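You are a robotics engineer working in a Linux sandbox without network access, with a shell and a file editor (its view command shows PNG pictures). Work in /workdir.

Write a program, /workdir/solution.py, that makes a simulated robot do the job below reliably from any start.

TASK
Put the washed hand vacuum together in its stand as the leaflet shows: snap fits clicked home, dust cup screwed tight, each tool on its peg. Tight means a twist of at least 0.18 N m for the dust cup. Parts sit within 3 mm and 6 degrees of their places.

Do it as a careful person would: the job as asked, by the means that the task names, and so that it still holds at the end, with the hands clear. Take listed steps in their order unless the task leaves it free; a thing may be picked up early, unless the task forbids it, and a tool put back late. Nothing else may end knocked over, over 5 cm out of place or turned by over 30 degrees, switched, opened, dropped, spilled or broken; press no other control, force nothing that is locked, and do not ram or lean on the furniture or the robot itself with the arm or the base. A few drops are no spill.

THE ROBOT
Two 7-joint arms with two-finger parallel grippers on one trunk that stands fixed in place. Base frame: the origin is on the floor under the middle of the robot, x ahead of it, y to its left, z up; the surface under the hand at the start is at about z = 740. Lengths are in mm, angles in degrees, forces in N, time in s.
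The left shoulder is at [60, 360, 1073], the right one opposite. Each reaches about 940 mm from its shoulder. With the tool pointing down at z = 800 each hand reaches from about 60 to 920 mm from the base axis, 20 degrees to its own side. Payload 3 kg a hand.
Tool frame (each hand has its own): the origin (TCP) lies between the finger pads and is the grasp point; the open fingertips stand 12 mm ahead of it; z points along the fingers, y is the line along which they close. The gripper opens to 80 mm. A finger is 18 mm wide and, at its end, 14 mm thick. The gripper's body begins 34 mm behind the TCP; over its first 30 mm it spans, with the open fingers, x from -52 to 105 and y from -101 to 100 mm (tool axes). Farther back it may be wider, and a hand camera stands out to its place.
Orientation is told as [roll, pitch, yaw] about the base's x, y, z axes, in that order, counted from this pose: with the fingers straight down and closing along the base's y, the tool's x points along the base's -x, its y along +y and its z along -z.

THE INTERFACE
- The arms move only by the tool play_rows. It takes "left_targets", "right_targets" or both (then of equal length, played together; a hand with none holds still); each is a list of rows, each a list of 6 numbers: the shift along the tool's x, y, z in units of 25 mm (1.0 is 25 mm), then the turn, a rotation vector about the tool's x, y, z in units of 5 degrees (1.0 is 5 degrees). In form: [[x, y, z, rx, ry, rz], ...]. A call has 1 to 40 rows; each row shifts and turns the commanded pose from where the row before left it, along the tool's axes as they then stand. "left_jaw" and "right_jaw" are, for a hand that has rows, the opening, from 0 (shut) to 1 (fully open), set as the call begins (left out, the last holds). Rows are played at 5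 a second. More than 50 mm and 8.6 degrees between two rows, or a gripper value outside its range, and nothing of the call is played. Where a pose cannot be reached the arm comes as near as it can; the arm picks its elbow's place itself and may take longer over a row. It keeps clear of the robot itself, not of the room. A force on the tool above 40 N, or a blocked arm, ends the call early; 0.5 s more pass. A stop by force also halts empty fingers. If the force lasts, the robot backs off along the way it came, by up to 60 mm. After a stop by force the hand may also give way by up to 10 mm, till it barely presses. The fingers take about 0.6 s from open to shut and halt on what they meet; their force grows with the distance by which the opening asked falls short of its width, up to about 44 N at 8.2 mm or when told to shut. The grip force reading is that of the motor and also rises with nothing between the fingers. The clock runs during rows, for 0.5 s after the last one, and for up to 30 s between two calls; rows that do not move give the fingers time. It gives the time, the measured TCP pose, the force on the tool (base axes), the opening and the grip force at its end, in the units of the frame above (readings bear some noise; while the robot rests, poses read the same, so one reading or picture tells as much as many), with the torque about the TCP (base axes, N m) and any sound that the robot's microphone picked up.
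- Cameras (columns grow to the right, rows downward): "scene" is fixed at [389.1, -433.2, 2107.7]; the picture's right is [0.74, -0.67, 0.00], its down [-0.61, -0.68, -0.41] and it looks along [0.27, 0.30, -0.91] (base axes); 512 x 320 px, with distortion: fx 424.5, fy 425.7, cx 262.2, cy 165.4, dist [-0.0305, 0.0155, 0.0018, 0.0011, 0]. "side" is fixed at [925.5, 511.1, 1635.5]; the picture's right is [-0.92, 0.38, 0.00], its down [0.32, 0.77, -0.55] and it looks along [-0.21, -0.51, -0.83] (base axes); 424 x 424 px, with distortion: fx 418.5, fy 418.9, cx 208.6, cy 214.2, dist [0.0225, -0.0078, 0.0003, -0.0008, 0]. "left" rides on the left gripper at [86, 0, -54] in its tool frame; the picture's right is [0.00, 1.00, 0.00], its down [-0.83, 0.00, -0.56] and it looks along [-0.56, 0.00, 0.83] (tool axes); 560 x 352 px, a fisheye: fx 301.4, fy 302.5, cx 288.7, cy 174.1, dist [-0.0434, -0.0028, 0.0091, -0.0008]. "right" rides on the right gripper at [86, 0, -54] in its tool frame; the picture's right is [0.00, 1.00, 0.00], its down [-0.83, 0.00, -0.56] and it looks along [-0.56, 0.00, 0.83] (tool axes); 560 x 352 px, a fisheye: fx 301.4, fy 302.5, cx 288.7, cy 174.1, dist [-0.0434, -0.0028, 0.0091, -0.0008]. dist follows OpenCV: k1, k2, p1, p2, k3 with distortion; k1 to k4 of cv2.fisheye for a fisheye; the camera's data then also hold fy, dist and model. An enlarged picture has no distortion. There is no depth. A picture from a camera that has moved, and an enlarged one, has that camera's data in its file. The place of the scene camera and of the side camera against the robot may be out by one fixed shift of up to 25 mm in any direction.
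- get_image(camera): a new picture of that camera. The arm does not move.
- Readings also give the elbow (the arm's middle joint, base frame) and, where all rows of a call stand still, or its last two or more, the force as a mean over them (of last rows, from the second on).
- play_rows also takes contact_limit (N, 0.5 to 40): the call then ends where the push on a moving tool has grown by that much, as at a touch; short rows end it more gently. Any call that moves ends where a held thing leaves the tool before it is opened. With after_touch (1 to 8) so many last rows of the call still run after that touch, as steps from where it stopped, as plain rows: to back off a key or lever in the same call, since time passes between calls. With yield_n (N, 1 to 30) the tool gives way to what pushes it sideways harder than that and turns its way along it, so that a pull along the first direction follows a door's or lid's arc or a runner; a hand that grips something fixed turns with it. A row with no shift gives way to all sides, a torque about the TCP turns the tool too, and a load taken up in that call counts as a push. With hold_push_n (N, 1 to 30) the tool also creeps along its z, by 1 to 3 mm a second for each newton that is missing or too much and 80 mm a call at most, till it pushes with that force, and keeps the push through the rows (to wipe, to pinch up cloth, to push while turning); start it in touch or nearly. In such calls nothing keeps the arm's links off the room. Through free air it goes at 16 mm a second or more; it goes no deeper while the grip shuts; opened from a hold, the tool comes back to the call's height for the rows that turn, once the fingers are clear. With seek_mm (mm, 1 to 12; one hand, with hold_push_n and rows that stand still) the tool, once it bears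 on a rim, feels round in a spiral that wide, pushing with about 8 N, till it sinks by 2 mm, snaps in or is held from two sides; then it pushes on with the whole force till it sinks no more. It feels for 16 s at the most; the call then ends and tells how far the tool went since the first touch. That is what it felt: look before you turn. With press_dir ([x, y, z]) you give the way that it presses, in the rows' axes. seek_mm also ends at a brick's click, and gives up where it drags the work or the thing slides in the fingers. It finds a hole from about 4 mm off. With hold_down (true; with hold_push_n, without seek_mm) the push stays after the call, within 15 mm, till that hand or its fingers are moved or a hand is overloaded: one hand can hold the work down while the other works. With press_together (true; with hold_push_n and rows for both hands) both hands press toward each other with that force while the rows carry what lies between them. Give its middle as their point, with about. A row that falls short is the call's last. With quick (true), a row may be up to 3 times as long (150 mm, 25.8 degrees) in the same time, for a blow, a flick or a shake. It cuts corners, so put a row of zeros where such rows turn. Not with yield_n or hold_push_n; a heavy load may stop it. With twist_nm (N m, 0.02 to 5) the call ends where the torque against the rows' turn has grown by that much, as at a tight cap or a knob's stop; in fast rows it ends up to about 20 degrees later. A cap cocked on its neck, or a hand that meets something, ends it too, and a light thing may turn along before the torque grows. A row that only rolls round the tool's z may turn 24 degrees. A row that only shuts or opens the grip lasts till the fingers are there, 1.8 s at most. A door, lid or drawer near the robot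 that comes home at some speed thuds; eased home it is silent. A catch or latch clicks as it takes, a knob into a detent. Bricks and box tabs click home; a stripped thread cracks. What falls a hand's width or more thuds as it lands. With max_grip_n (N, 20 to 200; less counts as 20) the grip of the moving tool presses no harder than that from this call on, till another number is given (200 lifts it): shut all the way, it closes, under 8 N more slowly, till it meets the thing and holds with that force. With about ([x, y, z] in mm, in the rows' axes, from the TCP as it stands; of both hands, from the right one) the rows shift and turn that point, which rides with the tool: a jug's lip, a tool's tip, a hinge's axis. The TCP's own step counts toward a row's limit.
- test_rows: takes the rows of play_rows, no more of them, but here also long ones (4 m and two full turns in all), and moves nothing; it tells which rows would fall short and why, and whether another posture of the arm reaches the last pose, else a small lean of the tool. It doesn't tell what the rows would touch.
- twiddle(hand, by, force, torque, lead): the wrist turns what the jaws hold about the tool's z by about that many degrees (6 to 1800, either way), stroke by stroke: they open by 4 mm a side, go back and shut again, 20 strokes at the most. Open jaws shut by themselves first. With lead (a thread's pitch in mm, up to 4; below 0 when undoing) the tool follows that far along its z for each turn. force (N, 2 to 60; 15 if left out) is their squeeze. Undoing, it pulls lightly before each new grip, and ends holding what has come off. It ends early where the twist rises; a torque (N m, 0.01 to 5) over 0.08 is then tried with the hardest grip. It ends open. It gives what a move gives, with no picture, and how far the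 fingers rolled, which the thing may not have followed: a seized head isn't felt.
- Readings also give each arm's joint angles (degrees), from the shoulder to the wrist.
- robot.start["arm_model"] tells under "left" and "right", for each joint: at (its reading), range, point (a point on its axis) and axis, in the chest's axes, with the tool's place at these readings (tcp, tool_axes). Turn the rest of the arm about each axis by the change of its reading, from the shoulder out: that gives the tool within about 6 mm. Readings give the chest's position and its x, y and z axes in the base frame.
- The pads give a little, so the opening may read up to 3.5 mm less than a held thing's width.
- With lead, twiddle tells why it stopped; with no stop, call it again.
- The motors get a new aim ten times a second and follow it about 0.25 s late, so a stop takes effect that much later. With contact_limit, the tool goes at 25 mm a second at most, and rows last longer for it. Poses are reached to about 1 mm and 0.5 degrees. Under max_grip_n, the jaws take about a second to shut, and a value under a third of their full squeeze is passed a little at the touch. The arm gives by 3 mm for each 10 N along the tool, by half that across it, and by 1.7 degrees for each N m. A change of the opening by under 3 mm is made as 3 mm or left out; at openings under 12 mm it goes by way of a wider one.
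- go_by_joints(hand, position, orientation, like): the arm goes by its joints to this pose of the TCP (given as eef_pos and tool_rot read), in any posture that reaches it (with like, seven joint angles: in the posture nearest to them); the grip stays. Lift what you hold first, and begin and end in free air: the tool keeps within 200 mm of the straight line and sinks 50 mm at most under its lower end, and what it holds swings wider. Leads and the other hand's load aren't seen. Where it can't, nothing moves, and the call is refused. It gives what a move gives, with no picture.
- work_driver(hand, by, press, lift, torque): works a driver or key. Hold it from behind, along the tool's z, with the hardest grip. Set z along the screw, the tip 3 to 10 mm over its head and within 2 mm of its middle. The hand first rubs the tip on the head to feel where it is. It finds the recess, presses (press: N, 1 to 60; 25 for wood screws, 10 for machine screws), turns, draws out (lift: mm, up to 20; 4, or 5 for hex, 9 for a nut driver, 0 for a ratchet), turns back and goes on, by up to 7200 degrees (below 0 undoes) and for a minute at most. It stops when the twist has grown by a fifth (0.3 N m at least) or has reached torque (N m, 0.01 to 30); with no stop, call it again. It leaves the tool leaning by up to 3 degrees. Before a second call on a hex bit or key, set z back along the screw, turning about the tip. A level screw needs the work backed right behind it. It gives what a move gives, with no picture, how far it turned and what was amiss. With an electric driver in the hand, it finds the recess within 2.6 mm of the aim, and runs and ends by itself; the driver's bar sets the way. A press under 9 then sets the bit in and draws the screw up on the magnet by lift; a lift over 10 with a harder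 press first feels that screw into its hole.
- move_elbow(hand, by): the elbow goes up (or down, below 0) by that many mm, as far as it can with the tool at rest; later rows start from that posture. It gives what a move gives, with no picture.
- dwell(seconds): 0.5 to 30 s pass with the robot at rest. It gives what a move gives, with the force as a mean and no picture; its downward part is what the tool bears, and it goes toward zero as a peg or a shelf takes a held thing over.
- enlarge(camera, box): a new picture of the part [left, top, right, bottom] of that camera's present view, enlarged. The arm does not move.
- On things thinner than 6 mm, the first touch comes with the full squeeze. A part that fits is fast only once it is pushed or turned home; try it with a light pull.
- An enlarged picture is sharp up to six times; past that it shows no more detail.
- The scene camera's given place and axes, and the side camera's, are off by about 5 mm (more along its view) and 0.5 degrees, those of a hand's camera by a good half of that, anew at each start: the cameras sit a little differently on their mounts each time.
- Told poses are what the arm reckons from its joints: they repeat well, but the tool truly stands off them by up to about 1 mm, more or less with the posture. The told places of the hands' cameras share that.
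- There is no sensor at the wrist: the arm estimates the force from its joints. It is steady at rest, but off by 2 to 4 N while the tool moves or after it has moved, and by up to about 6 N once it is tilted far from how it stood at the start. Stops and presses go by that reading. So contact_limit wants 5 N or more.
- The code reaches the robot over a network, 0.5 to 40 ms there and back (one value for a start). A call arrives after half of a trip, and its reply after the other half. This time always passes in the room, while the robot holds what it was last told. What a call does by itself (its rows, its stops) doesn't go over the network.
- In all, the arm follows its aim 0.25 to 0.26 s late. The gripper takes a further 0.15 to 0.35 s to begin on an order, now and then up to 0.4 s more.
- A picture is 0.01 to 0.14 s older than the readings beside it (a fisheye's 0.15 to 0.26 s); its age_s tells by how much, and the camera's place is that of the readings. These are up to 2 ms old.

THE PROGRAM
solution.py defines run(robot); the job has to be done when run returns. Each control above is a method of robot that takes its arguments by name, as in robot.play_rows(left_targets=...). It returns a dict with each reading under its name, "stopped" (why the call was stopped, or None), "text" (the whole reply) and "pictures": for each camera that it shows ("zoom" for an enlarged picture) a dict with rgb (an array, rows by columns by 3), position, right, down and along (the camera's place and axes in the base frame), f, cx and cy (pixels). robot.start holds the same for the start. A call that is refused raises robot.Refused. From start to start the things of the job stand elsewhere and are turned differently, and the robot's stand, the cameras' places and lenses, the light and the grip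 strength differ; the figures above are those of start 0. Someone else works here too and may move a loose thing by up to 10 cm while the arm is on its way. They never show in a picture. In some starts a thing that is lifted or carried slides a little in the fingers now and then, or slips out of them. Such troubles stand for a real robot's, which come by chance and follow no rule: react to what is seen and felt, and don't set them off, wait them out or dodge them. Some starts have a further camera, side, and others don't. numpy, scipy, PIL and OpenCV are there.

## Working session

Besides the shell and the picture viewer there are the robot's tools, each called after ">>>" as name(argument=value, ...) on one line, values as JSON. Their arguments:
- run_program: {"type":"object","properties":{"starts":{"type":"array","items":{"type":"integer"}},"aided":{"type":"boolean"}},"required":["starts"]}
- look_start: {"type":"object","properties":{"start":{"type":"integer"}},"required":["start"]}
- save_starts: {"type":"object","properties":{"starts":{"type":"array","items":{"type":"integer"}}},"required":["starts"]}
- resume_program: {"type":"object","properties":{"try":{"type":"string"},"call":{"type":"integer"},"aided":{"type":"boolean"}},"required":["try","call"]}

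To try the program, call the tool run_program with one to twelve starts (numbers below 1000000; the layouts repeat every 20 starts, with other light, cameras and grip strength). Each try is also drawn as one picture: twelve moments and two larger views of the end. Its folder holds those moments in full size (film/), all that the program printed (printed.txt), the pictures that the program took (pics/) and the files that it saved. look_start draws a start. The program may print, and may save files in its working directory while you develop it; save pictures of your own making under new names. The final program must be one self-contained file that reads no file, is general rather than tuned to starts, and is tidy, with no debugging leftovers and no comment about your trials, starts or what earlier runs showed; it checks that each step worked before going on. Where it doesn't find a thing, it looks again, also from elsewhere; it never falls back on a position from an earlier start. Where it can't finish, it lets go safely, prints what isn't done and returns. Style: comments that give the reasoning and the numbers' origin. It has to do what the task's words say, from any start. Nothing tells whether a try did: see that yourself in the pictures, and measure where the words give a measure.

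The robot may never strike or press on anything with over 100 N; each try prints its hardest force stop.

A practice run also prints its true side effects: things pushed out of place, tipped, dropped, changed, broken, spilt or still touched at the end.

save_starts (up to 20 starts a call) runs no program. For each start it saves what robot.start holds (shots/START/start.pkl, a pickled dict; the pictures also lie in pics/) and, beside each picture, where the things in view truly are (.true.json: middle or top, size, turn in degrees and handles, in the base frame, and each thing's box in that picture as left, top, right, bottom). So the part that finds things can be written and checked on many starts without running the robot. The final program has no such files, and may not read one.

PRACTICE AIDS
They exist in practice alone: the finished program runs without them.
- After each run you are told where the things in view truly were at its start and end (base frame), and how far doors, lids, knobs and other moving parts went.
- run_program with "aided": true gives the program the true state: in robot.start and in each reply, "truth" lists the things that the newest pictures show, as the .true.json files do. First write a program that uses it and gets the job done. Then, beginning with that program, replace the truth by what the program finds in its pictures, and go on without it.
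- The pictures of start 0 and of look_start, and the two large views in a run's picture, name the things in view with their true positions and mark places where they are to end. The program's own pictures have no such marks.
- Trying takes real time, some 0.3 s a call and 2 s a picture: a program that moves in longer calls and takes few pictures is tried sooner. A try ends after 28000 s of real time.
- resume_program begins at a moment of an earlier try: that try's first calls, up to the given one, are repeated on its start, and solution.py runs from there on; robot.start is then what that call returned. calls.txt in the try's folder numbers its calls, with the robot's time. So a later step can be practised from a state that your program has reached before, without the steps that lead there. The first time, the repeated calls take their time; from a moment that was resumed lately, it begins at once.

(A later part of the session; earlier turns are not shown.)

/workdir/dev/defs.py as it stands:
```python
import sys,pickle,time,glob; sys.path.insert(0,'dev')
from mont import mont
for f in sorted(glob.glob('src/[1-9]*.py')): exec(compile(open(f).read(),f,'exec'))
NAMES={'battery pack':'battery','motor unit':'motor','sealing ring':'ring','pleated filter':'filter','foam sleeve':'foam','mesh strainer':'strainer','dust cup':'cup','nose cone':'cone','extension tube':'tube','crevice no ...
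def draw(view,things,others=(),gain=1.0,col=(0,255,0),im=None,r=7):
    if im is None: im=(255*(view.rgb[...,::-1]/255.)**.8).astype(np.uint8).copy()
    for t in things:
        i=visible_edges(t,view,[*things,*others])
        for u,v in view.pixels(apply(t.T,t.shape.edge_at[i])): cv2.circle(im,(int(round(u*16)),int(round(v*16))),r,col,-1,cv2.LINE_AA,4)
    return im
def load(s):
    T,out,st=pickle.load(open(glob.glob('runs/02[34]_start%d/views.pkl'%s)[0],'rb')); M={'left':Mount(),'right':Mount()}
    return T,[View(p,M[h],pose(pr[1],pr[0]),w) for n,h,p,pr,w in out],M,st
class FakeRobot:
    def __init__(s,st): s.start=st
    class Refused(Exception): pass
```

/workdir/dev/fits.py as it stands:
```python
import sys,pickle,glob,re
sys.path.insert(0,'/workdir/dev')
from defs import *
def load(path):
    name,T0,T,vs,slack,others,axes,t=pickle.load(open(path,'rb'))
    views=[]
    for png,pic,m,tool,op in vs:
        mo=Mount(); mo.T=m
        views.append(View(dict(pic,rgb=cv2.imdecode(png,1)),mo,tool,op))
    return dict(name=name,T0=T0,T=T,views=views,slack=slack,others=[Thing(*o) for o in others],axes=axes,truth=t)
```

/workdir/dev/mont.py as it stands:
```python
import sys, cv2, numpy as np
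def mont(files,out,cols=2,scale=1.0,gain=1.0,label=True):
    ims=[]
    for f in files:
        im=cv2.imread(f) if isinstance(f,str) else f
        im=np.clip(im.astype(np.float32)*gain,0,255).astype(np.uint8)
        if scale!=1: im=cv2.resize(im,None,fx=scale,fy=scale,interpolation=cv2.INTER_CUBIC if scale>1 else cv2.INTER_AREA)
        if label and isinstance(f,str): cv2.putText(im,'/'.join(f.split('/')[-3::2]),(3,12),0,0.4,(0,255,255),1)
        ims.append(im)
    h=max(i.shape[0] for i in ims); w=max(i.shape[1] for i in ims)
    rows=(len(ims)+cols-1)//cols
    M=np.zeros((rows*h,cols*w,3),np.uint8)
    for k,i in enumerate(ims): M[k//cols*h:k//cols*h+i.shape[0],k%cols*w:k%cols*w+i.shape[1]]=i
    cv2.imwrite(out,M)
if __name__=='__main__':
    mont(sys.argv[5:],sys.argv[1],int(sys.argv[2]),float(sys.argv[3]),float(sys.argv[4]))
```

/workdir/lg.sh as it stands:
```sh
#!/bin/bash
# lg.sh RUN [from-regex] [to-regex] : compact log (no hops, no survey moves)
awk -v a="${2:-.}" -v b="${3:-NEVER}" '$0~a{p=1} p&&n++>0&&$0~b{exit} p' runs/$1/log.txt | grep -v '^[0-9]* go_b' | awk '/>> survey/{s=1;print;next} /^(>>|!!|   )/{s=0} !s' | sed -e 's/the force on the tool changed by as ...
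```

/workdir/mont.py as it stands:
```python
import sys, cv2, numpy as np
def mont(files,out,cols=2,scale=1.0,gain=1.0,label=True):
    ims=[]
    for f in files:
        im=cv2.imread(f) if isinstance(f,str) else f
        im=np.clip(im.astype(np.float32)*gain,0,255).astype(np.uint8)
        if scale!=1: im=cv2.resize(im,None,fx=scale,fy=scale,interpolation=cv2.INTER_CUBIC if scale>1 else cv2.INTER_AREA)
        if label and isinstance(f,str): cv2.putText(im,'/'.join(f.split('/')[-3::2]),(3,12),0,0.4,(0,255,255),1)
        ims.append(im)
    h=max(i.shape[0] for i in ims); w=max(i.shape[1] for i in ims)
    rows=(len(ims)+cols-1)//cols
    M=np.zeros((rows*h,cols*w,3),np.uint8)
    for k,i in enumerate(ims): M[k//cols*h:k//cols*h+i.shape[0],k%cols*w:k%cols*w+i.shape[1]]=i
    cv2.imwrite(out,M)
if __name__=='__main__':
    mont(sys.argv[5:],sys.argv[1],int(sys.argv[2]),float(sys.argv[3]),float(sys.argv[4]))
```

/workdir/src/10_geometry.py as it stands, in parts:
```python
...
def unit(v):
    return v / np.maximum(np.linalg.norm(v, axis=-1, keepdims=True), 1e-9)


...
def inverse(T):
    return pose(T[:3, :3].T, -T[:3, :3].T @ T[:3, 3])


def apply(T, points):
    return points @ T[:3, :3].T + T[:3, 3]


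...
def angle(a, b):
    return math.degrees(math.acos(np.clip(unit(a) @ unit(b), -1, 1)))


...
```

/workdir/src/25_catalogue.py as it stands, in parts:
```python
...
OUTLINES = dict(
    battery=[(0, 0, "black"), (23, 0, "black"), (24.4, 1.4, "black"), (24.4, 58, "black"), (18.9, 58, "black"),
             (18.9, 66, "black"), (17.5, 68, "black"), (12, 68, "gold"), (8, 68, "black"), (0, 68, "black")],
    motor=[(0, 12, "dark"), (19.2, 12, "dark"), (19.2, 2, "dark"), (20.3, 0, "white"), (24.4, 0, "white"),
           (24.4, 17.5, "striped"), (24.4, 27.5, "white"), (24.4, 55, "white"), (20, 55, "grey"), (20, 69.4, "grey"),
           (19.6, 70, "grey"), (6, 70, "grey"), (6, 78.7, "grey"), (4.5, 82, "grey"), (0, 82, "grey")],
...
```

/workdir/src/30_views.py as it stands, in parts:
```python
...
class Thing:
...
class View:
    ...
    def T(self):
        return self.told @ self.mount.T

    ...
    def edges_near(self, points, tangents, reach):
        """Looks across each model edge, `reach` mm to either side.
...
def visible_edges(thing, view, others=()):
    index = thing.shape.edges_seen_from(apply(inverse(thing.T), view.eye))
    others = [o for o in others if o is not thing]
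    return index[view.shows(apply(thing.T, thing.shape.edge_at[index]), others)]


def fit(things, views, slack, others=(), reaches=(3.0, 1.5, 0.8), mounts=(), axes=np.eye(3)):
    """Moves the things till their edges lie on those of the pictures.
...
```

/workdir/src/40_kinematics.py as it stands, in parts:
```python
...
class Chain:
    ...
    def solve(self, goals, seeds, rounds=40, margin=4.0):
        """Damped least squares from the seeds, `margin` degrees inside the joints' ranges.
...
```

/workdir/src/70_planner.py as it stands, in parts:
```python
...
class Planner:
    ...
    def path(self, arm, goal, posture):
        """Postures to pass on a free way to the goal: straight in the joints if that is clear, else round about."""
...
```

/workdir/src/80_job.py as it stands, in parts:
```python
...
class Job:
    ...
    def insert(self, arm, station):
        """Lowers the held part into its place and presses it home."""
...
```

```bash
cd /workdir && python -c "
import sys; sys.path.insert(0,'dev')
from mont import mont
d='runs/031_start0/'
mont([d+'fit%03d.jpg'%k for k in (86,87,88,111,112,120)],'/tmp/m.png',3,1.0,1.0)
"; ./lg.sh 031_start0 'fit 89 ' 'fit 91 '
```

```text
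   fit 89 cup 0.76 at [777.6,65.8,973.5] tilt 0.2 moved [-0.0,0.3,-0.2] 0.1 deg T[778.0,65.0,971.0] 0 err [-0.4,0.8,2.5]
372 play r n4 [777.5,59.7,986.7] [0.8,59.6,-89.1] F [-0.7,-1.1,2.1] Tz -0.03 w 47.6 26.4 
373 play r n39 [777.6,60.3,936.7] [0.5,59.5,-89.4] F [0.8,-2.3,3.3] Tz 0.18 w 47.6 26.2 stopped in row 38 (right hand): CONTACT
374 play r n21 [777.5,60.2,989.1] [0.8,59.6,-89.2] F [1.1,-2.4,3.7] Tz 0.16 w 47.6 26.0 
375 play r n4 [777.4,60.2,990.1] [0.8,59.6,-89.1] F [1.0,-2.3,3.5] Tz 0.14 w 47.6 26.3 
   fit 90 cup 0.75 at [778.1,66.1,974.0] tilt 0.2 moved [0.0,-0.1,-0.2] 0.1 deg T[778.0,65.0,971.0] 0 err [0.1,1.1,3.0]
377 play r n4 [777.5,59.1,987.7] [0.8,59.6,-89.1] F [0.9,-2.8,4.2] Tz -0.01 w 47.6 26.6 
378 play r n39 [777.7,60.0,936.7] [0.6,59.5,-89.3] F [-0.4,0.4,5.0] Tz -0.03 w 47.6 26.1 stopped in row 38 (right hand): CONTACT
379 play r n21 [777.6,59.9,989.3] [0.8,59.6,-89.2] F [-0.4,0.4,3.1] Tz -0.12 w 47.6 26.2 
380 play r n4 [778.3,60.6,989.9] [0.8,59.6,-89.2] F [-1.1,0.4,2.5] Tz -0.17 w 47.6 25.8 
381 play r n4 [776.8,60.6,989.9] [0.8,59.6,-89.2] F [-1.2,0.4,2.6] Tz -0.2 w 47.6 26.6 
```

View /tmp/m.png

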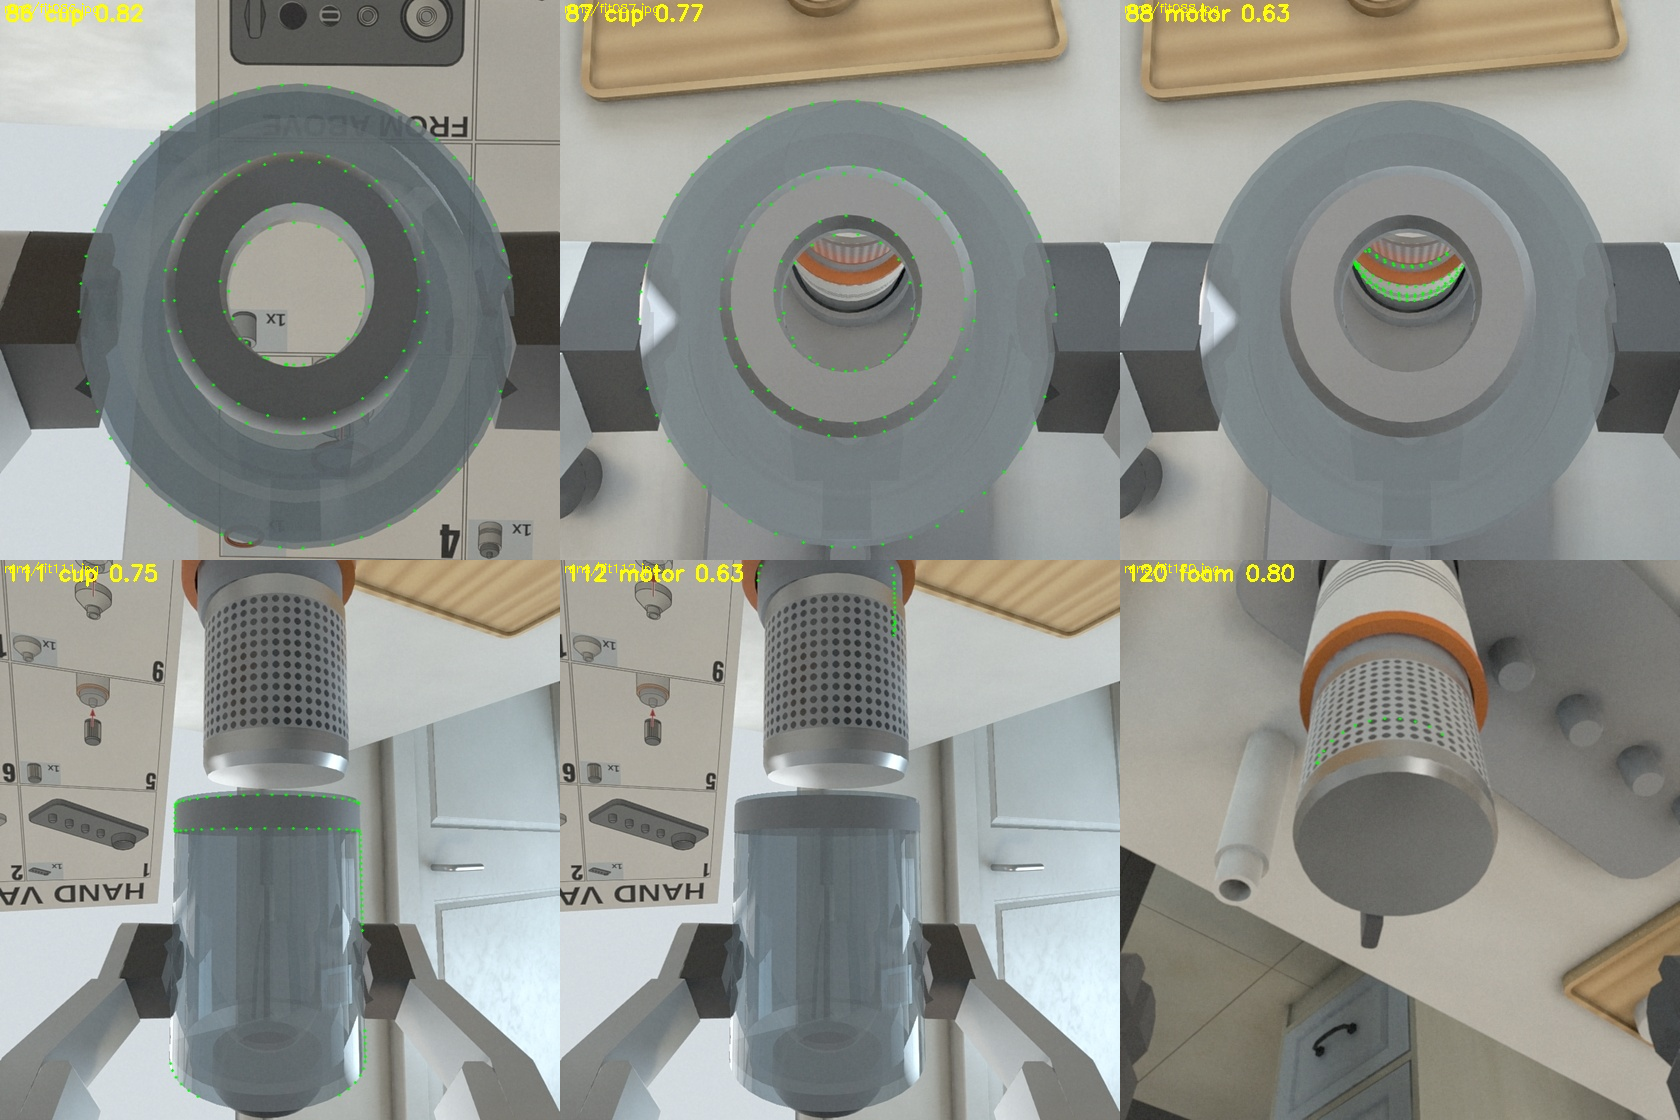

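```bash
cd /workdir && export OMP_NUM_THREADS=1 OPENBLAS_NUM_THREADS=1 && cat > dev/scale.py <<'E'
import sys; sys.path.insert(0,'/workdir/dev')
from fits import *
rows=[]
for p in sorted(sum([glob.glob('/workdir/runs/%s*/fit*.pkl'%r) for r in sys.argv[1:]],[])):
    f=load(p); t=f['truth']
    if len(f['views'])>1 or not t or f['name']=='stand': continue
    th=Thing(f['name'],f['T']); v=f['views'][0]
    if np.linalg.norm(th.centre-t['centre'])>4.5: continue
    n=len(visible_edges(th,v,f['others']))
    if n<80: continue
    sh,=fit([th],[v],[(5,5,5,2,2,.01 if th.shape.round else 1)],f['others'],(1.0,0.6,0.6))
    if sh<0.5: continue
    s=th.centre-v.eye; d=np.linalg.norm(s)
    # the arm: told mount differs per arm
    rows.append((p.split('/')[3],round(float(v.mount.T[0,3]),0) if 0 else ('L' if v.picture['cx']==v.picture['cx'] and 0 else ''),tuple(np.round(v.mount.T[:3,3],2)),f['name'],d,(th.centre-t['centre'])@s/d,np.linalg.norm(apply(inverse(v.tool),th.centre)[:2])<30 and apply(inverse(v.tool),th.centre)[2]<50,abs(unit(s)@th.axis),th.centre-t['centre'],sh))
pickle.dump(rows,open('/tmp/scale.pkl','wb'))
E
python dev/scale.py 029 030 031; cat > dev/scale2.py <<'E'
import pickle,numpy as np
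rows=pickle.load(open('/tmp/scale.pkl','rb'))
names=sorted({r[3] for r in rows}); groups=sorted({(r[0],r[2]) for r in rows})
for n in names:
    for held in (True,False):
        R=[r for r in rows if r[3]==n and r[6]==held]
        if not R: continue
        by={}
        for r in R: by.setdefault(r[0][4:],[]).append(100*r[5]/r[4])
        print('%-9s'%n,'held' if held else 'far ','d %.0f'%np.mean([r[4] for r in R]),' '.join('%s:%+.1f(%d)'%(k[5:],np.median(v),len(v)) for k,v in by.items()),'| %+.2f%%'%np.mean([np.median(v) for v in by.values()]))
E
python dev/scale2.py
```

```text
battery   held d 117 9:-0.8(7) 0:-0.9(8) 1:-0.4(4) 2:-0.3(3) | -0.60%
battery   far  d 200 9:-0.8(9) 0:-0.4(6) 1:-0.9(5) 2:-0.4(7) | -0.62%
brush     held d 118 9:-0.5(3) 1:-0.9(3) | -0.71%
brush     far  d 210 9:-0.6(3) 1:-0.8(7) | -0.69%
cone      held d 119 9:-0.4(3) 1:-1.0(3) | -0.68%
cone      far  d 169 9:-0.4(3) 1:-1.0(6) | -0.68%
crevice   held d 127 0:-1.5(2) 1:-1.0(3) | -1.26%
crevice   far  d 202 9:-1.2(10) 0:-1.5(2) 1:-1.2(7) | -1.28%
cup       held d 119 9:-0.3(6) 0:-1.9(21) 1:-1.0(4) | -1.04%
cup       far  d 178 9:-0.7(12) 0:-0.0(2) 1:-0.8(7) | -0.51%
filter    held d 107 9:-0.4(8) 0:-1.2(44) 1:-0.0(4) 2:-0.5(4) | -0.54%
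filter    far  d 172 9:-0.5(8) 0:-0.4(12) 1:-0.5(6) 2:-0.4(6) | -0.46%
foam      held d 118 9:-0.3(7) 0:+0.3(8) 1:-0.0(5) 2:+0.0(5) | +0.00%
foam      far  d 171 9:-0.2(10) 0:+0.1(11) 1:-0.7(5) 2:-0.7(12) | -0.38%
mattress  held d 127 9:-1.0(3) 1:-0.9(3) | -0.95%
mattress  far  d 218 9:-0.7(3) 1:-1.0(6) | -0.90%
motor     held d 111 9:-0.9(12) 0:-1.2(8) 1:-0.9(6) 2:-0.8(4) | -0.94%
motor     far  d 149 9:-0.8(14) 0:-1.7(45) 1:-0.7(5) 2:-0.7(5) | -0.99%
ring      held d 109 9:-1.4(8) 0:-1.2(9) 1:-1.0(5) 2:-1.3(5) | -1.22%
ring      far  d 183 9:-0.8(4) 0:-0.5(4) 1:-0.6(3) 2:-0.6(2) | -0.61%
strainer  held d 117 9:-1.4(8) 0:-1.7(18) 1:-1.5(4) 2:-1.5(1) | -1.53%
strainer  far  d 187 9:-0.9(4) 0:-0.1(10) 1:-0.9(3) 2:-1.0(1) | -0.75%
tube      held d 120 0:-1.4(2) 1:-1.4(3) | -1.40%
tube      far  d 189 0:-0.9(2) 1:-0.8(4) | -0.86%
```

```bash
cd /workdir && export OMP_NUM_THREADS=1 OPENBLAS_NUM_THREADS=1 && cat > dev/refine.py <<'E'
import sys; sys.path.insert(0,'/workdir/dev')
from fits import *
data={}
for p in sorted(sum([glob.glob('/workdir/runs/%s*/fit*.pkl'%r) for r in sys.argv[1:]],[])):
    name,T0,T,vs,slack,others,axes,t=pickle.load(open(p,'rb'))
    if len(vs)>1 or not t or name=='stand' or np.linalg.norm(Thing(name,T).centre-t['centre'])>4.5: continue
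    if abs(angle(T[:3,2],Z)-t['tilt'])>8: continue
    key=(p.split('/')[3],name,*np.round(vs[0][3][:3,3]/6),*np.round(vs[0][3][:3,2],1))
    data.setdefault(name,{})[key]=p
for name,paths in data.items():
    n=len(OUTLINES[name]); H=np.zeros((2*n,2*n)); g=np.zeros(2*n); cnt=np.zeros(n); used=0
    for p in paths.values():
        f=load(p); th=Thing(name,f['T']); v=f['views'][0]; t=f['truth']
        idx=visible_edges(th,v,f['others'])
        if len(idx)<100: continue
        sh,=fit([th],[v],[(3,3,3,2,2,.01 if th.shape.round else 1)],f['others'],(1.0,0.6))
        if sh<0.45: continue
        used+=1
        idx=visible_edges(th,v,f['others']); S=th.shape
        pts=apply(th.T,S.edge_at[idx]); d,off,st=v.edges_near(pts,S.tangent[idx]@th.T[:3,:3].T,0.8)
        w=st*np.exp(-.5*(off/0.35)**2); k=w.argmax(1); o=off[np.arange(len(k)),k]; w=w.max(1)
        loc=S.edge_at[idx].copy(); loc[:,2]=0
        sol=S.solids[0]
        if sol.stretch is not None:
            hs,ax,ay=sol.stretch.T; zz=S.edge_at[idx,2]
            loc[:,0]=np.sign(loc[:,0])*np.maximum(abs(loc[:,0])-np.interp(zz,hs,ax),0); loc[:,1]=np.sign(loc[:,1])*np.maximum(abs(loc[:,1])-np.interp(zz,hs,ay),0)
        rad=np.sum(unit(loc)@th.T[:3,:3].T*d,1); ax=d@th.axis
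        Js=np.zeros((len(idx),2*n)); i=np.floor(S.row[idx]).astype(int); fr=S.row[idx]-i; a=np.arange(len(idx))
        for ii,ww in ((i,1-fr),((i+1)%n,fr)):
            np.add.at(Js,(a,ii),ww*rad); np.add.at(Js,(a,n+ii),ww*ax); np.add.at(cnt,ii,ww*w)
        Jp=np.c_[d,np.cross(pts-th.centre,d)]
        W=w/0.6**2
        Pp=np.diag([1/.9**2]*3+[1/math.radians(1.5)**2]*3); bp=Pp@np.r_[np.array(t['centre'])-th.centre,0,0,0]
        App=Jp.T@(Jp*W[:,None])+Pp; Asp=Js.T@(Jp*W[:,None])
        H+=Js.T@(Js*W[:,None])-Asp@np.linalg.solve(App,Asp.T); g+=Js.T@(W*o)-Asp@np.linalg.solve(App,Jp.T@(W*o)+bp)
    rows=np.array([r[:2] for r in OUTLINES[name]],float)
    P0=np.diag([1/.5**2]*n+[1/(.02 if z in(0,rows[:,1].max()) else .5)**2 for z in rows[:,1]])
    x=np.linalg.solve(H+P0,g); sd=np.sqrt(np.diag(np.linalg.inv(H+P0)))
    print(name,used,'views')
    print('   ',' '.join('(%g%+.2f,%g%+.2f|%d)'%(r,x[i],z,x[n+i],cnt[i]) for i,(r,z) in enumerate(rows) if r>0 and cnt[i]>20))
E
python dev/refine.py 029 030 031
```

```text
battery 41 views
    (24.4+0.20,1.4+0.42|1634) (24.4+0.21,58-0.20|3318) (18.9+0.18,58-0.18|1010) (18.9+0.20,66-0.12|1178) (17.5+0.11,68-0.05|1984) (12+0.06,68+0.03|1671) (8-0.05,68+0.02|1071)
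motor 60 views
    (24.4+0.14,0-0.01|1852) (24.4+0.18,17.5-0.40|1953) (24.4+0.22,27.5+0.11|2526) (24.4+0.22,55-0.04|2751) (20+0.48,55-0.14|918) (20+0.21,69.4+0.07|1441) (19.6+0.09,70+0.07|2357) (6+0.01,70+0.02|424) (6+0.01,78.7+0.13|346) (4.5+0.05,82+0.01|475)
ring 27 views
    (20.8+0.42,0+0.03|492) (24.4+0.23,0-0.00|1061) (24.4+0.22,5-0.02|1934) (20.8+0.23,5-0.01|1978)
filter 54 views
    (6.1+0.05,2+0.05|116) (7.4+0.01,0-0.00|316) (12.6+0.06,0-0.00|1208) (12.6+0.17,4.2-0.16|1653) (12.6+0.12,36-0.08|1672) (12.6+0.05,38.4-0.14|840) (11.5+0.11,40+0.00|1090)
foam 37 views
    (16.3-0.01,0-0.02|1651) (16.3+0.00,36+0.01|2130) (13+0.00,36+0.01|1380)
strainer 35 views
    (19.4+0.23,0-0.01|1469) (19.4+0.23,42.6-0.29|657) (18.4+0.20,45+0.02|2269)
cup 38 views
    (24.5+0.24,0+0.00|1165) (24.5+0.19,7+0.06|1869) (24.5+0.20,62.3+0.50|2796) (13.8+0.27,62.3+0.47|582) (13.8+0.22,70.3-0.02|698) (12.5+0.13,72+0.00|1048) (7.8+0.19,72-0.00|816) (7.8+0.24,60-0.18|265)
cone 9 views
    (24.5+0.10,0-0.00|386) (24.5+0.13,12-0.04|557) (10.8+0.18,29+0.45|60) (9+0.12,29-0.16|82) (9+0.08,38+0.00|225) (6.4+0.05,38+0.00|248)
mattress 9 views
    (12.4+0.17,0-0.00|234) (12.4+0.08,24-0.06|328) (4.3+0.09,52-0.17|273) (4.3+0.07,58+0.01|464)
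brush 10 views
    (12.4+0.06,0-0.00|323) (12.4+0.03,24+0.12|136) (14.9+0.09,32-0.05|324) (13.5+0.03,32-0.04|290) (16.4+0.18,52+0.00|548)
crevice 13 views
    (12.4+0.07,0-0.00|444) (12.4+0.10,24+0.14|399) (4.7+0.09,40+0.25|450) (3.1+0.07,85+0.00|742)
tube 10 views
    (12.5+0.12,0-0.00|296) (12.5+0.11,24-0.00|465) (11.5+0.12,85-0.06|425) (9+0.06,85-0.12|212) (9+0.10,100+0.00|269) (6.3+0.14,100+0.00|182)
```

```bash
cd /workdir && ls && wc -l src/* && cat build.sh && cat src/00_head* src/10_geometry* src/20_solids* src/25_catalogue* src/26_parts* src/27_hand*
```

```text
build.sh
dev
last.sh
lg.sh
m2.py
mont.py
pics
runs
shots
solution.py
src
start0
v
    1 src/00_head.py
   81 src/10_geometry.py
  153 src/20_solids.py
   60 src/25_catalogue.py
   29 src/26_parts.py
   57 src/27_hand.py
  218 src/30_views.py
  129 src/35_finder.py
   72 src/40_kinematics.py
  155 src/50_arm.py
  150 src/60_bench.py
  242 src/70_planner.py
  487 src/80_job.py
 1834 total
#!/bin/bash
cd /workdir
python - "$@" <<'P'
import glob,sys
parts=[open(f).read().strip('\n') for f in sorted(glob.glob('src/[0-9]*.py'))]
s=parts[0]+'\n'+'\n\n\n'.join(parts[1:])+'\n'
for extra in sys.argv[1:]: s+=open('dev/%s.py'%extra).read()
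compile(s,'solution.py','exec'); open('solution.py','w').write(s)
P
"""Puts the hand vacuum together in its stand, in the order of the leaflet."""
import functools
import itertools
import math
from collections import defaultdict, namedtuple

import cv2
import numpy as np
from scipy.ndimage import maximum_filter, minimum_filter
from scipy.spatial.transform import Rotation

# ======================================================================================
# Poses: 4 x 4 matrices, lengths in mm, angles in degrees
# ======================================================================================

X, Y, Z = np.eye(3)


def unit(v):
    return v / np.maximum(np.linalg.norm(v, axis=-1, keepdims=True), 1e-9)


def pose(axes=np.eye(3), at=(0, 0, 0)):
    T = np.eye(4)
    T[:3, :3], T[:3, 3] = axes, at
    return T


def shift(*v):
    return pose(at=v[0] if len(v) == 1 else v)


def turn(axis, degrees):
    return pose(Rotation.from_rotvec(np.asarray(axis) * math.radians(degrees)).as_matrix())


def inverse(T):
    return pose(T[:3, :3].T, -T[:3, :3].T @ T[:3, 3])


def apply(T, points):
    return points @ T[:3, :3].T + T[:3, 3]


def about(T, centre):
    """The motion T, its turn taken round `centre`."""
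    return shift(centre) @ T @ shift(-np.asarray(centre))


def nudge(step):
    """A small motion from six numbers: a shift in mm, then a rotation vector in radians."""
    return pose(Rotation.from_rotvec(step[3:]).as_matrix(), step[:3])


def rotvec(axes):
    return Rotation.from_matrix(axes).as_rotvec()


def angle(a, b):
    return math.degrees(math.acos(np.clip(unit(a) @ unit(b), -1, 1)))


def swing(a, b):
    """The shortest turn that takes direction a to direction b."""
    return turn(unit(np.cross(a, b)), angle(a, b))


def heading(v):
    return math.degrees(math.atan2(v[1], v[0]))


def apart(A, B):
    """Distance and angle between two poses."""
    return (np.linalg.norm(A[:3, 3] - B[:3, 3]),
            math.degrees(np.linalg.norm(rotvec(A[:3, :3].T @ B[:3, :3]))))


def between(A, B, share):
    return pose(A[:3, :3] @ Rotation.from_rotvec(share * rotvec(A[:3, :3].T @ B[:3, :3])).as_matrix(),
                A[:3, 3] + share * (B[:3, 3] - A[:3, 3]))


# ======================================================================================
# Shapes
# ======================================================================================

class Solid:
    """A turned body round the z axis.

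    The outline is a closed list of (radius, height, paint), running up the outside and down the
    inside; the paint is that of the band that begins there. Two more numbers in a row pull that
    section apart along x and y into a rounded rectangle (flat nozzles, plates).
    """
    CELL, PAD = 0.25, 8.0       # grid and border of the distance map of the section

    def __init__(self, outline, at=(0, 0, 0), spacing=1.5):
        self.at = np.array(at, float)
        self.rows = np.array([(r, z, *(more or (0, 0))) for r, z, _, *more in outline], float)
        self.paints = [row[2] for row in outline]
        self._map_section()
        self._sample_surface(spacing)

    def _map_section(self):
        r, z = self.rows[:, 0], self.rows[:, 1]
        self.floor = z.min() - self.PAD
        size = np.array([z.max() + self.PAD - self.floor, r.max() + 2 * self.PAD]) / self.CELL
        mask = np.zeros(size.astype(int) + 1, np.uint8)
        # The section is drawn across the axis, so that the axis doesn't count as a surface.
        corners = np.c_[np.where(r > 0, r + self.PAD, 0), z - self.floor] / self.CELL
        cv2.fillPoly(mask, [np.round(corners).astype(np.int32)], 1)
        outside, inside = (cv2.distanceTransform(m, cv2.DIST_L2, 5) for m in (1 - mask, mask))
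        self.section = (outside - np.maximum(inside - 1, 0)) * self.CELL
        outer = self.rows[r > 0]
        self.stretch = outer[np.argsort(outer[:, 1], kind="stable")][:, 1:] if outer[:, 2:].any() else None

    def distance(self, points):
        """Distance of points from the surface, below zero inside."""
        x, y, z = np.moveaxis(points - self.at, -1, 0)
        if self.stretch is not None:
            heights, along_x, along_y = self.stretch.T
            x = np.maximum(np.abs(x) - np.interp(z, heights, along_x), 0)
            y = np.maximum(np.abs(y) - np.interp(z, heights, along_y), 0)
        row, col = (z - self.floor) / self.CELL, (np.hypot(x, y) + self.PAD) / self.CELL
        i, j = np.clip(row, 0, self.section.shape[0] - 1), np.minimum(col, self.section.shape[1] - 1)
        near = self.section[(i + 0.5).astype(int), (j + 0.5).astype(int)]
        beyond = np.hypot(row - i, col - j) * self.CELL
        return np.where(beyond > 0, np.maximum(np.hypot(near, beyond), near + 0.8 * beyond), near)

    def _sample_surface(self, spacing):
        """Points on the edges of a fine mesh, each with the normals of the two faces that meet there."""
        quarter = np.linspace(0, 90, 13)
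        phi = np.radians(np.concatenate([quarter + 90 * k for k in range(4)]))
        corner = np.repeat([[1, 1], [-1, 1], [-1, -1], [1, -1]], len(quarter), axis=0)
        ray = np.c_[np.cos(phi), np.sin(phi)]
        mesh = np.array([np.c_[r * ray + corner * (max(ex, 1e-3), max(ey, 1e-3)), np.full(len(phi), z)]
                         for r, z, ex, ey in self.rows]) + self.at
        round_ = np.roll(mesh, -1, 1) - mesh
        up = np.roll(mesh, -1, 0) - mesh
        normal = unit(np.cross(unit(round_) + unit(np.roll(round_, -1, 0)), up + np.roll(up, -1, 1)))
        edges, faces = [], []
        for i, (r, *_) in enumerate(self.rows):
            if r > 0:
                length = np.r_[0, np.cumsum(np.linalg.norm(round_[i], axis=1))]
                s = np.arange(spacing / 2, length[-1], spacing)
                k = np.searchsorted(length, s) - 1
                tangent = unit(round_[i, k])
                sharp = (np.sum(normal[i, k] * normal[i - 1, k], 1) < math.cos(math.radians(28))) \
                    | (self.paints[i] != self.paints[i - 1])
                edges.append((mesh[i, k] + tangent * (s - length[k])[:, None], tangent,
                              normal[i, k], normal[i - 1, k], sharp, np.full(len(k), i)))
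            if r > 0 or self.rows[(i + 1) % len(self.rows), 0] > 0:
                count = math.ceil(np.linalg.norm(up[i], axis=1).max() / spacing)
                for share in (np.arange(count) + 0.5) / count:
                    points = mesh[i] + share * up[i]
                    edges.append((points, unit(up[i]), normal[i], np.roll(normal[i], 1, 0),
                                  np.zeros(len(phi), bool), np.full(len(phi), i + share)))
                    for part in np.arange(0.5, 8) / 8:
                        faces.append((points + part * (round_[i] + share * (np.roll(up[i], -1, 0) - up[i])),
                                      normal[i], np.full(len(phi), list(PAINTS).index(self.paints[i])),
                                      np.linalg.norm(round_[i] * (1 - share) + round_[(i + 1) % len(mesh)] * share, axis=1)
                                      * np.linalg.norm(up[i], axis=1) / count))
        self.edges = [np.concatenate(column) for column in zip(*edges)]
        self.faces = [np.concatenate(column) for column in zip(*faces)]


class Shape:
    """One or more solids that make up a thing."""

    def __init__(self, *solids):
        self.solids = solids
        self.edge_at, self.tangent, self.normal_a, self.normal_b, self.sharp, self.row = (
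            np.concatenate(column) for column in zip(*(s.edges for s in solids)))
        at, normal, paint, area = (np.concatenate(column) for column in zip(*(s.faces for s in solids)))
        # 1200 points spread by area serve for colours and for clearances.
        pick = np.searchsorted(np.cumsum(area) / area.sum(), np.random.default_rng(0).random(1200))
        self.skin, self.skin_normal, self.skin_paint = at[pick], normal[pick], paint[pick]
        low, high = self.edge_at.min(0), self.edge_at.max(0)
        self.middle, self.height = (low + high) / 2, high[2]
        self.bound = np.linalg.norm(self.edge_at - self.middle, axis=1).max()
        self.radius = np.hypot(*self.edge_at[:, :2].T).max()
        self.round = len(solids) == 1 and solids[0].stretch is None
        self.sketches = {}

    def distance(self, points):
        return np.min([s.distance(points) for s in self.solids], axis=0)

    def blocks(self, points, eye):
        """Which of the points the shape hides from the eye (all in its own frame)."""
        ray = unit(eye - points)
        along = np.sum((self.middle - points) * ray, 1)
        half = np.sqrt(np.maximum(self.bound ** 2 - np.sum((self.middle - points) ** 2, 1) + along ** 2, 0))
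        go, stop = np.maximum(along - half, 0.8), np.minimum(along + half, np.linalg.norm(eye - points, axis=1))
        hidden = np.zeros(len(points), bool)
        live = np.flatnonzero(go < stop)
        while len(live):
            gap = self.distance(points[live] + go[live, None] * ray[live])
            hidden[live[gap < -0.2]] = True
            go[live] += np.maximum(0.8 * gap, 1.0)
            live = live[(gap >= -0.2) & (go[live] < stop[live])]
        return hidden

    def edges_seen_from(self, eye):
        """Indices of the edge points that show: outlines, creases and changes of paint."""
        sight = eye - self.edge_at
        a, b = np.sum(sight * self.normal_a, 1) > 0, np.sum(sight * self.normal_b, 1) > 0
        index = np.flatnonzero((a != b) | (self.sharp & a))
        return index[~self.blocks(self.edge_at[index], eye)]

    def skin_seen_from(self, eye):
        facing = np.sum(unit(eye - self.skin) * self.skin_normal, 1)
        index = np.flatnonzero(facing > 0.35)
        return index[~self.blocks(self.skin[index], eye)]

    def sketch(self, direction):
        """A few edge points and skin points that show from about this direction, for the coarse search."""
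        key = tuple(np.round(4 * unit(direction)))
        if key not in self.sketches:
            eye = self.middle + 400 * unit(np.array(key))
            edges = np.random.default_rng(0).permutation(self.edges_seen_from(eye))
            self.sketches[key] = edges[:60], self.skin_seen_from(eye)[:30]
        return self.sketches[key]

    def rests(self):
        """The ways the shape can rest on a flat top, standing first: poses with its middle over the origin."""
        rests, weight = [], self.skin.mean(0)
        for roll in (0,) if self.round else (0, 90):
            turns = [turn(Y, tilt) @ turn(Z, roll) for tilt in range(0, 181, 2)]
            height = np.array([((weight - self.edge_at) @ T[2, :3]).max() for T in turns])
            for k in np.flatnonzero(height <= minimum_filter(height, 9, mode="mirror")):
                if roll == 0 or 0 < k < len(turns) - 1:
                    middle = apply(turns[k], self.middle)
                    rests.append(shift(-middle[0], -middle[1], -(self.edge_at @ turns[k][2, :3]).min()) @ turns[k])
        return rests


# How each paint looks against the table top, which is the white card for every picture. The numbers
# are logarithms: brightness, red over green, blue over green, then the spread of brightness and of hue.
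PAINTS = dict(
    black=(-1.3, 0.0, 0.02, 0.27, 0.08), dark=(-1.0, 0.0, 0.0, 0.45, 0.07), grey=(-0.52, -0.01, 0.03, 0.22, 0.06),
    steel=(-0.45, 0.03, -0.01, 0.4, 0.07), striped=(-0.5, 0.03, -0.02, 0.35, 0.07), white=(-0.2, 0.02, -0.01, 0.28, 0.06),
    gold=(-0.75, 0.15, -0.4, 0.3, 0.13), orange=(-0.8, 0.55, -0.52, 0.3, 0.13), wood=(-0.5, 0.2, -0.31, 0.3, 0.08),
    blue=(-1.0, -0.4, 0.45, 0.55, 0.18), teal=(-1.1, -0.5, 0.0, 0.3, 0.2))

# Outlines as (radius, height, paint), measured in enlarged pictures of the parts. Each part stands
# as it does in the finished vacuum, with its foot at height 0.
SOCKET_X = -95                                                      # along the stand, from its middle
PEG_X = dict(tube=-25, crevice=20, brush=65, mattress=110)          # the leaflet's view from above
TOOL_BORE = [(0, 22, "dark"), (9.5, 22, "dark")]
OUTLINES = dict(
    battery=[(0, 0, "black"), (23, 0, "black"), (24.4, 1.4, "black"), (24.4, 58, "black"), (18.9, 58, "black"),
             (18.9, 66, "black"), (17.5, 68, "black"), (12, 68, "gold"), (8, 68, "black"), (0, 68, "black")],
    motor=[(0, 12, "dark"), (19.2, 12, "dark"), (19.2, 2, "dark"), (20.3, 0, "white"), (24.4, 0, "white"),
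           (24.4, 17.5, "striped"), (24.4, 27.5, "white"), (24.4, 55, "white"), (20, 55, "grey"), (20, 69.4, "grey"),
           (19.6, 70, "grey"), (6, 70, "grey"), (6, 78.7, "grey"), (4.5, 82, "grey"), (0, 82, "grey")],
    ring=[(20.8, 0, "orange"), (24.4, 0, "orange"), (24.4, 5, "orange"), (20.8, 5, "orange")],
    filter=[(0, 14, "dark"), (6.1, 14, "dark"), (6.1, 2, "dark"), (7.4, 0, "grey"), (12.6, 0, "grey"),
            (12.6, 4.2, "white"), (12.6, 36, "grey"), (12.6, 38.4, "grey"), (11.5, 40, "grey"), (0, 40, "grey")],
    foam=[(13, 0, "blue"), (16.3, 0, "blue"), (16.3, 36, "blue"), (13, 36, "blue")],
    strainer=[(0, 42, "dark"), (17.5, 42, "dark"), (17.5, 0, "steel"), (19.4, 0, "steel"), (19.4, 42.6, "steel"),
              (18.4, 45, "steel"), (0, 45, "steel")],
    cup=[(21.5, 0, "dark"), (24.5, 0, "dark"), (24.5, 7, "grey"), (24.5, 62.3, "grey"), (13.8, 62.3, "grey"),
         (13.8, 70.3, "grey"), (12.5, 72, "grey"), (7.8, 72, "dark"), (7.8, 60, "grey"), (21.5, 60, "grey")],
    cone=[(16, 0, "white"), (24.5, 0, "white"), (24.5, 12, "white"), (10.8, 29, "white"), (9, 29, "white"),
          (9, 38, "white"), (6.4, 38, "dark"), (6.4, 11, "dark"), (14.5, 11, "dark")],
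    tube=[(10, 0, "white"), (12.5, 0, "white"), (12.5, 24, "white"), (11.5, 85, "white"), (9, 85, "white"),
          (9, 100, "white"), (6.3, 100, "dark"), (6.3, 22, "dark"), (9.5, 22, "dark")],
    crevice=TOOL_BORE + [(10, 0, "black"), (12.4, 0, "black"), (12.4, 24, "black"), (4.7, 40, "black", 6.8, 1.2),
                         (3.1, 85, "black", 7.3, 0.9), (0, 85, "black")],
    brush=TOOL_BORE + [(10, 0, "teal"), (12.4, 0, "teal"), (12.4, 24, "teal"), (14.9, 32, "teal"), (13.5, 32, "black"),
                       (16.4, 52, "black"), (0, 52, "black")],
    mattress=TOOL_BORE + [(10, 0, "grey"), (12.4, 0, "grey"), (12.4, 24, "grey"), (4.3, 52, "grey", 2.7, 23),
                          (4.3, 58, "grey", 2.7, 23), (0, 58, "grey")],
    boss=[(0, 0, "wood"), (21.5, 0, "wood"), (21.5, 12, "wood"), (20.4, 12, "wood"), (18, 16, "wood"), (0, 16, "wood")])
PLATE = [(0, 0, "grey"), (20, 0, "grey", 120, 40), (20, 18, "grey", 120, 40), (18, 20, "grey", 120, 40), (0, 20, "grey")]
SOCKET = [(25.3, 20, "grey"), (31.4, 20, "grey"), (29.5, 46, "grey"), (26.9, 46, "dark")]
PEG = [(0, 20, "grey"), (9, 20, "grey"), (9, 36.5, "grey"), (7, 41, "grey"), (0, 41, "grey")]
TRAY = [(0, 0, "wood"), (10, 0, "wood", 100, 125), (10, 10, "wood", 100, 125), (5, 10, "wood", 100, 125),
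        (5, 6, "wood", 100, 125), (0, 6, "wood")]


def panel(width, length, thickness, middle):
    half = (width / 2 - 1, length / 2 - 1)
    return Solid([(0, 0, "white"), (1, 0, "white", *half), (1, thickness, "white", *half), (0, thickness, "white")],
                 (*middle, 0), spacing=5)


SHAPES = {name: Shape(Solid(outline)) for name, outline in OUTLINES.items()}
SHAPES["tray"] = Shape(Solid(TRAY, spacing=4))
SHAPES["stand"] = Shape(Solid(PLATE, spacing=3), Solid(SOCKET, (SOCKET_X, 0, 0)),
                        *(Solid(PEG, (x, 0, 0)) for x in PEG_X.values()))
# The leaflet is an A3 board that leans back; the inner panels stand for the lines of its printed grid.
SHAPES["leaflet"] = Shape(panel(420, 297, 2, (0, 148.5)), panel(404, 86, 2.6, (0, 138)), panel(202, 258, 2.6, (0, 138)),
                          panel(404, 258, 2.3, (0, 138)), panel(92, 39, 2.6, (151, 43)))
LEAFLET_LEAN = turn(X, 60)

# onto: what the part is lined up with. seat: height of its foot over the stand's underside when it is
# home. travel: how far above that it first reaches over what is there. snug: how far above that it
# meets the rim that it has to get past. snaps: it has to be pressed. pinches: heights on the part at
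# which the pads may take it, best first; a second number is the heading along which the fingers must
# close on a flat nozzle.
Part = namedtuple("Part", "onto seat travel snug snaps pinches")
PARTS = dict(       # in the leaflet's order; the tools from the outermost peg in, so none is reached over
    battery=Part("stand", 20, 26, 26, False, (46, 36, 26)),
    motor=Part("battery", 78, 10, 10, True, (48, 38, 28, 18)),
    ring=Part("motor", 133, 27, 15, False, (-0.5, 7.8)),
    filter=Part("motor", 148, 12, 12, True, (24, 17, 31)),
    foam=Part("filter", 148, 40, 40, False, (30, 22)),
    strainer=Part("foam", 148, 40, 36, False, (34, 24)),
    cup=Part("motor", 142, 51, 6, False, (50, 40, 28, 18)),
    cone=Part("cup", 201, 10, 10, True, (8.5, 35.5)),
    mattress=Part("stand", 20, 21, 21, False, ((56, 90), (56, 0))),
    brush=Part("stand", 20, 21, 21, False, (40, 17)),
    crevice=Part("stand", 20, 21, 21, False, ((70, 0), (58, 0), (76, 0))),
    tube=Part("stand", 20, 21, 21, False, (72, 91.5, 56)))
SOFT = ("ring", "foam")     # they are pinched lightly, and they fit either way up
CUP_THREAD = 4.0        # mm: the thread's pitch, and about how far the cup sinks from its first turn to tight

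TABLE_Z = 740.0
FLOORS = dict(tray=6, stand=20)                 # how high things stand on these
BOSS_SEAT = 12                                  # the ring waits on a boss, this far over its tray's floor
WORK_AREA = ((450, 990), (-620, 620))           # x and y of the table within the arms' reach
OVERHEAD = 865.0                                # above this, no loose part can be met (the tube is 100 mm tall)


# ======================================================================================
# The hand's own shape, in its tool frame
# ======================================================================================

DOWN = pose(np.diag([-1.0, 1.0, -1.0]))     # the tool at roll, pitch and yaw zero
PAD = 6.0               # parts are pinched this far ahead of the TCP, so the fingertips overhang by 6 mm only
CAMERA = np.array([86.0, 0, -54])
MOUNT_SLACK = np.array([3, 3, 5, 0.006, 0.006, 0.006])      # a hand camera's told error: mm, then radians

# Boxes as [low corner, high corner]: the palm, a bracket, the camera and its rod.
BODY_BOXES = np.array([[[-22, -101, -108], [22, 101, -34]], [[-52, -17, -82], [-22, 17, -44]],
                       [[72, -15, -82], [110, 15, -44]], [[22, -8, -98], [80, 8, -64]]], float)
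# One finger from its pad's face outward: it grows wider and thicker toward the palm.
FINGER_BOXES = np.array([[[-9, 0, -6.5], [9, 14, 12]], [[-10.5, 3, -22], [10.5, 22, -6.5]],
                         [[-13, 3, -34], [13, 27, -22]]], float)
# Balls as (x, y, z, radius) for the wrist. The arms are mirror images, so its bump is on both sides here.
WRIST_BALLS = np.array([[0, 0, -125, 48], [-38, 38, -128, 36], [-38, -38, -128, 36], [0, 0, -170, 52], [0, 0, -215, 52]])


def finger_boxes(opening):
    one = FINGER_BOXES + (0, opening / 2, 0)
    return np.concatenate([one, np.sort(one * (1, -1, 1), axis=1)])


def box_balls(boxes, spacing, margin):
    """Small balls all over the boxes' faces; their radius is the distance to keep."""
    balls = []
    for low, high in boxes:
        marks = [np.linspace(a, b, math.ceil((b - a) / spacing) + 1) for a, b in zip(low, high)]
        grid = np.stack(np.meshgrid(*marks), -1).reshape(-1, 3)
        faces = grid[np.any(np.isclose(grid, low) | np.isclose(grid, high), 1)]
        balls.append(np.c_[faces, np.full(len(faces), margin)])
    return np.concatenate(balls)


@functools.lru_cache(maxsize=None)
def hand_balls(opening):
    """The whole hand. Parts are known to about 1 mm; the body, far from the pinch, gets more room."""
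    return np.concatenate([box_balls(finger_boxes(opening), 6, 1.2), box_balls(BODY_BOXES, 11, 5),
                           WRIST_BALLS + (0, 0, 0, 5)])


def placed(balls, poses):
    """Balls given in the tool frame, at each of the tool's poses."""
    centres = balls[:, :3] @ poses[:, :3, :3].transpose(0, 2, 1) + poses[:, None, :3, 3]
    return np.concatenate([centres, np.broadcast_to(balls[:, 3:], (*centres.shape[:2], 1))], 2)


def gaps(balls, others):
    """The room between each of the balls and each of the others."""
    return np.linalg.norm(balls[..., None, :3] - others[:, :3], axis=-1) - balls[..., 3:] - others[:, 3]


def raised(T, mm):
    return shift(0, 0, mm) @ T
```

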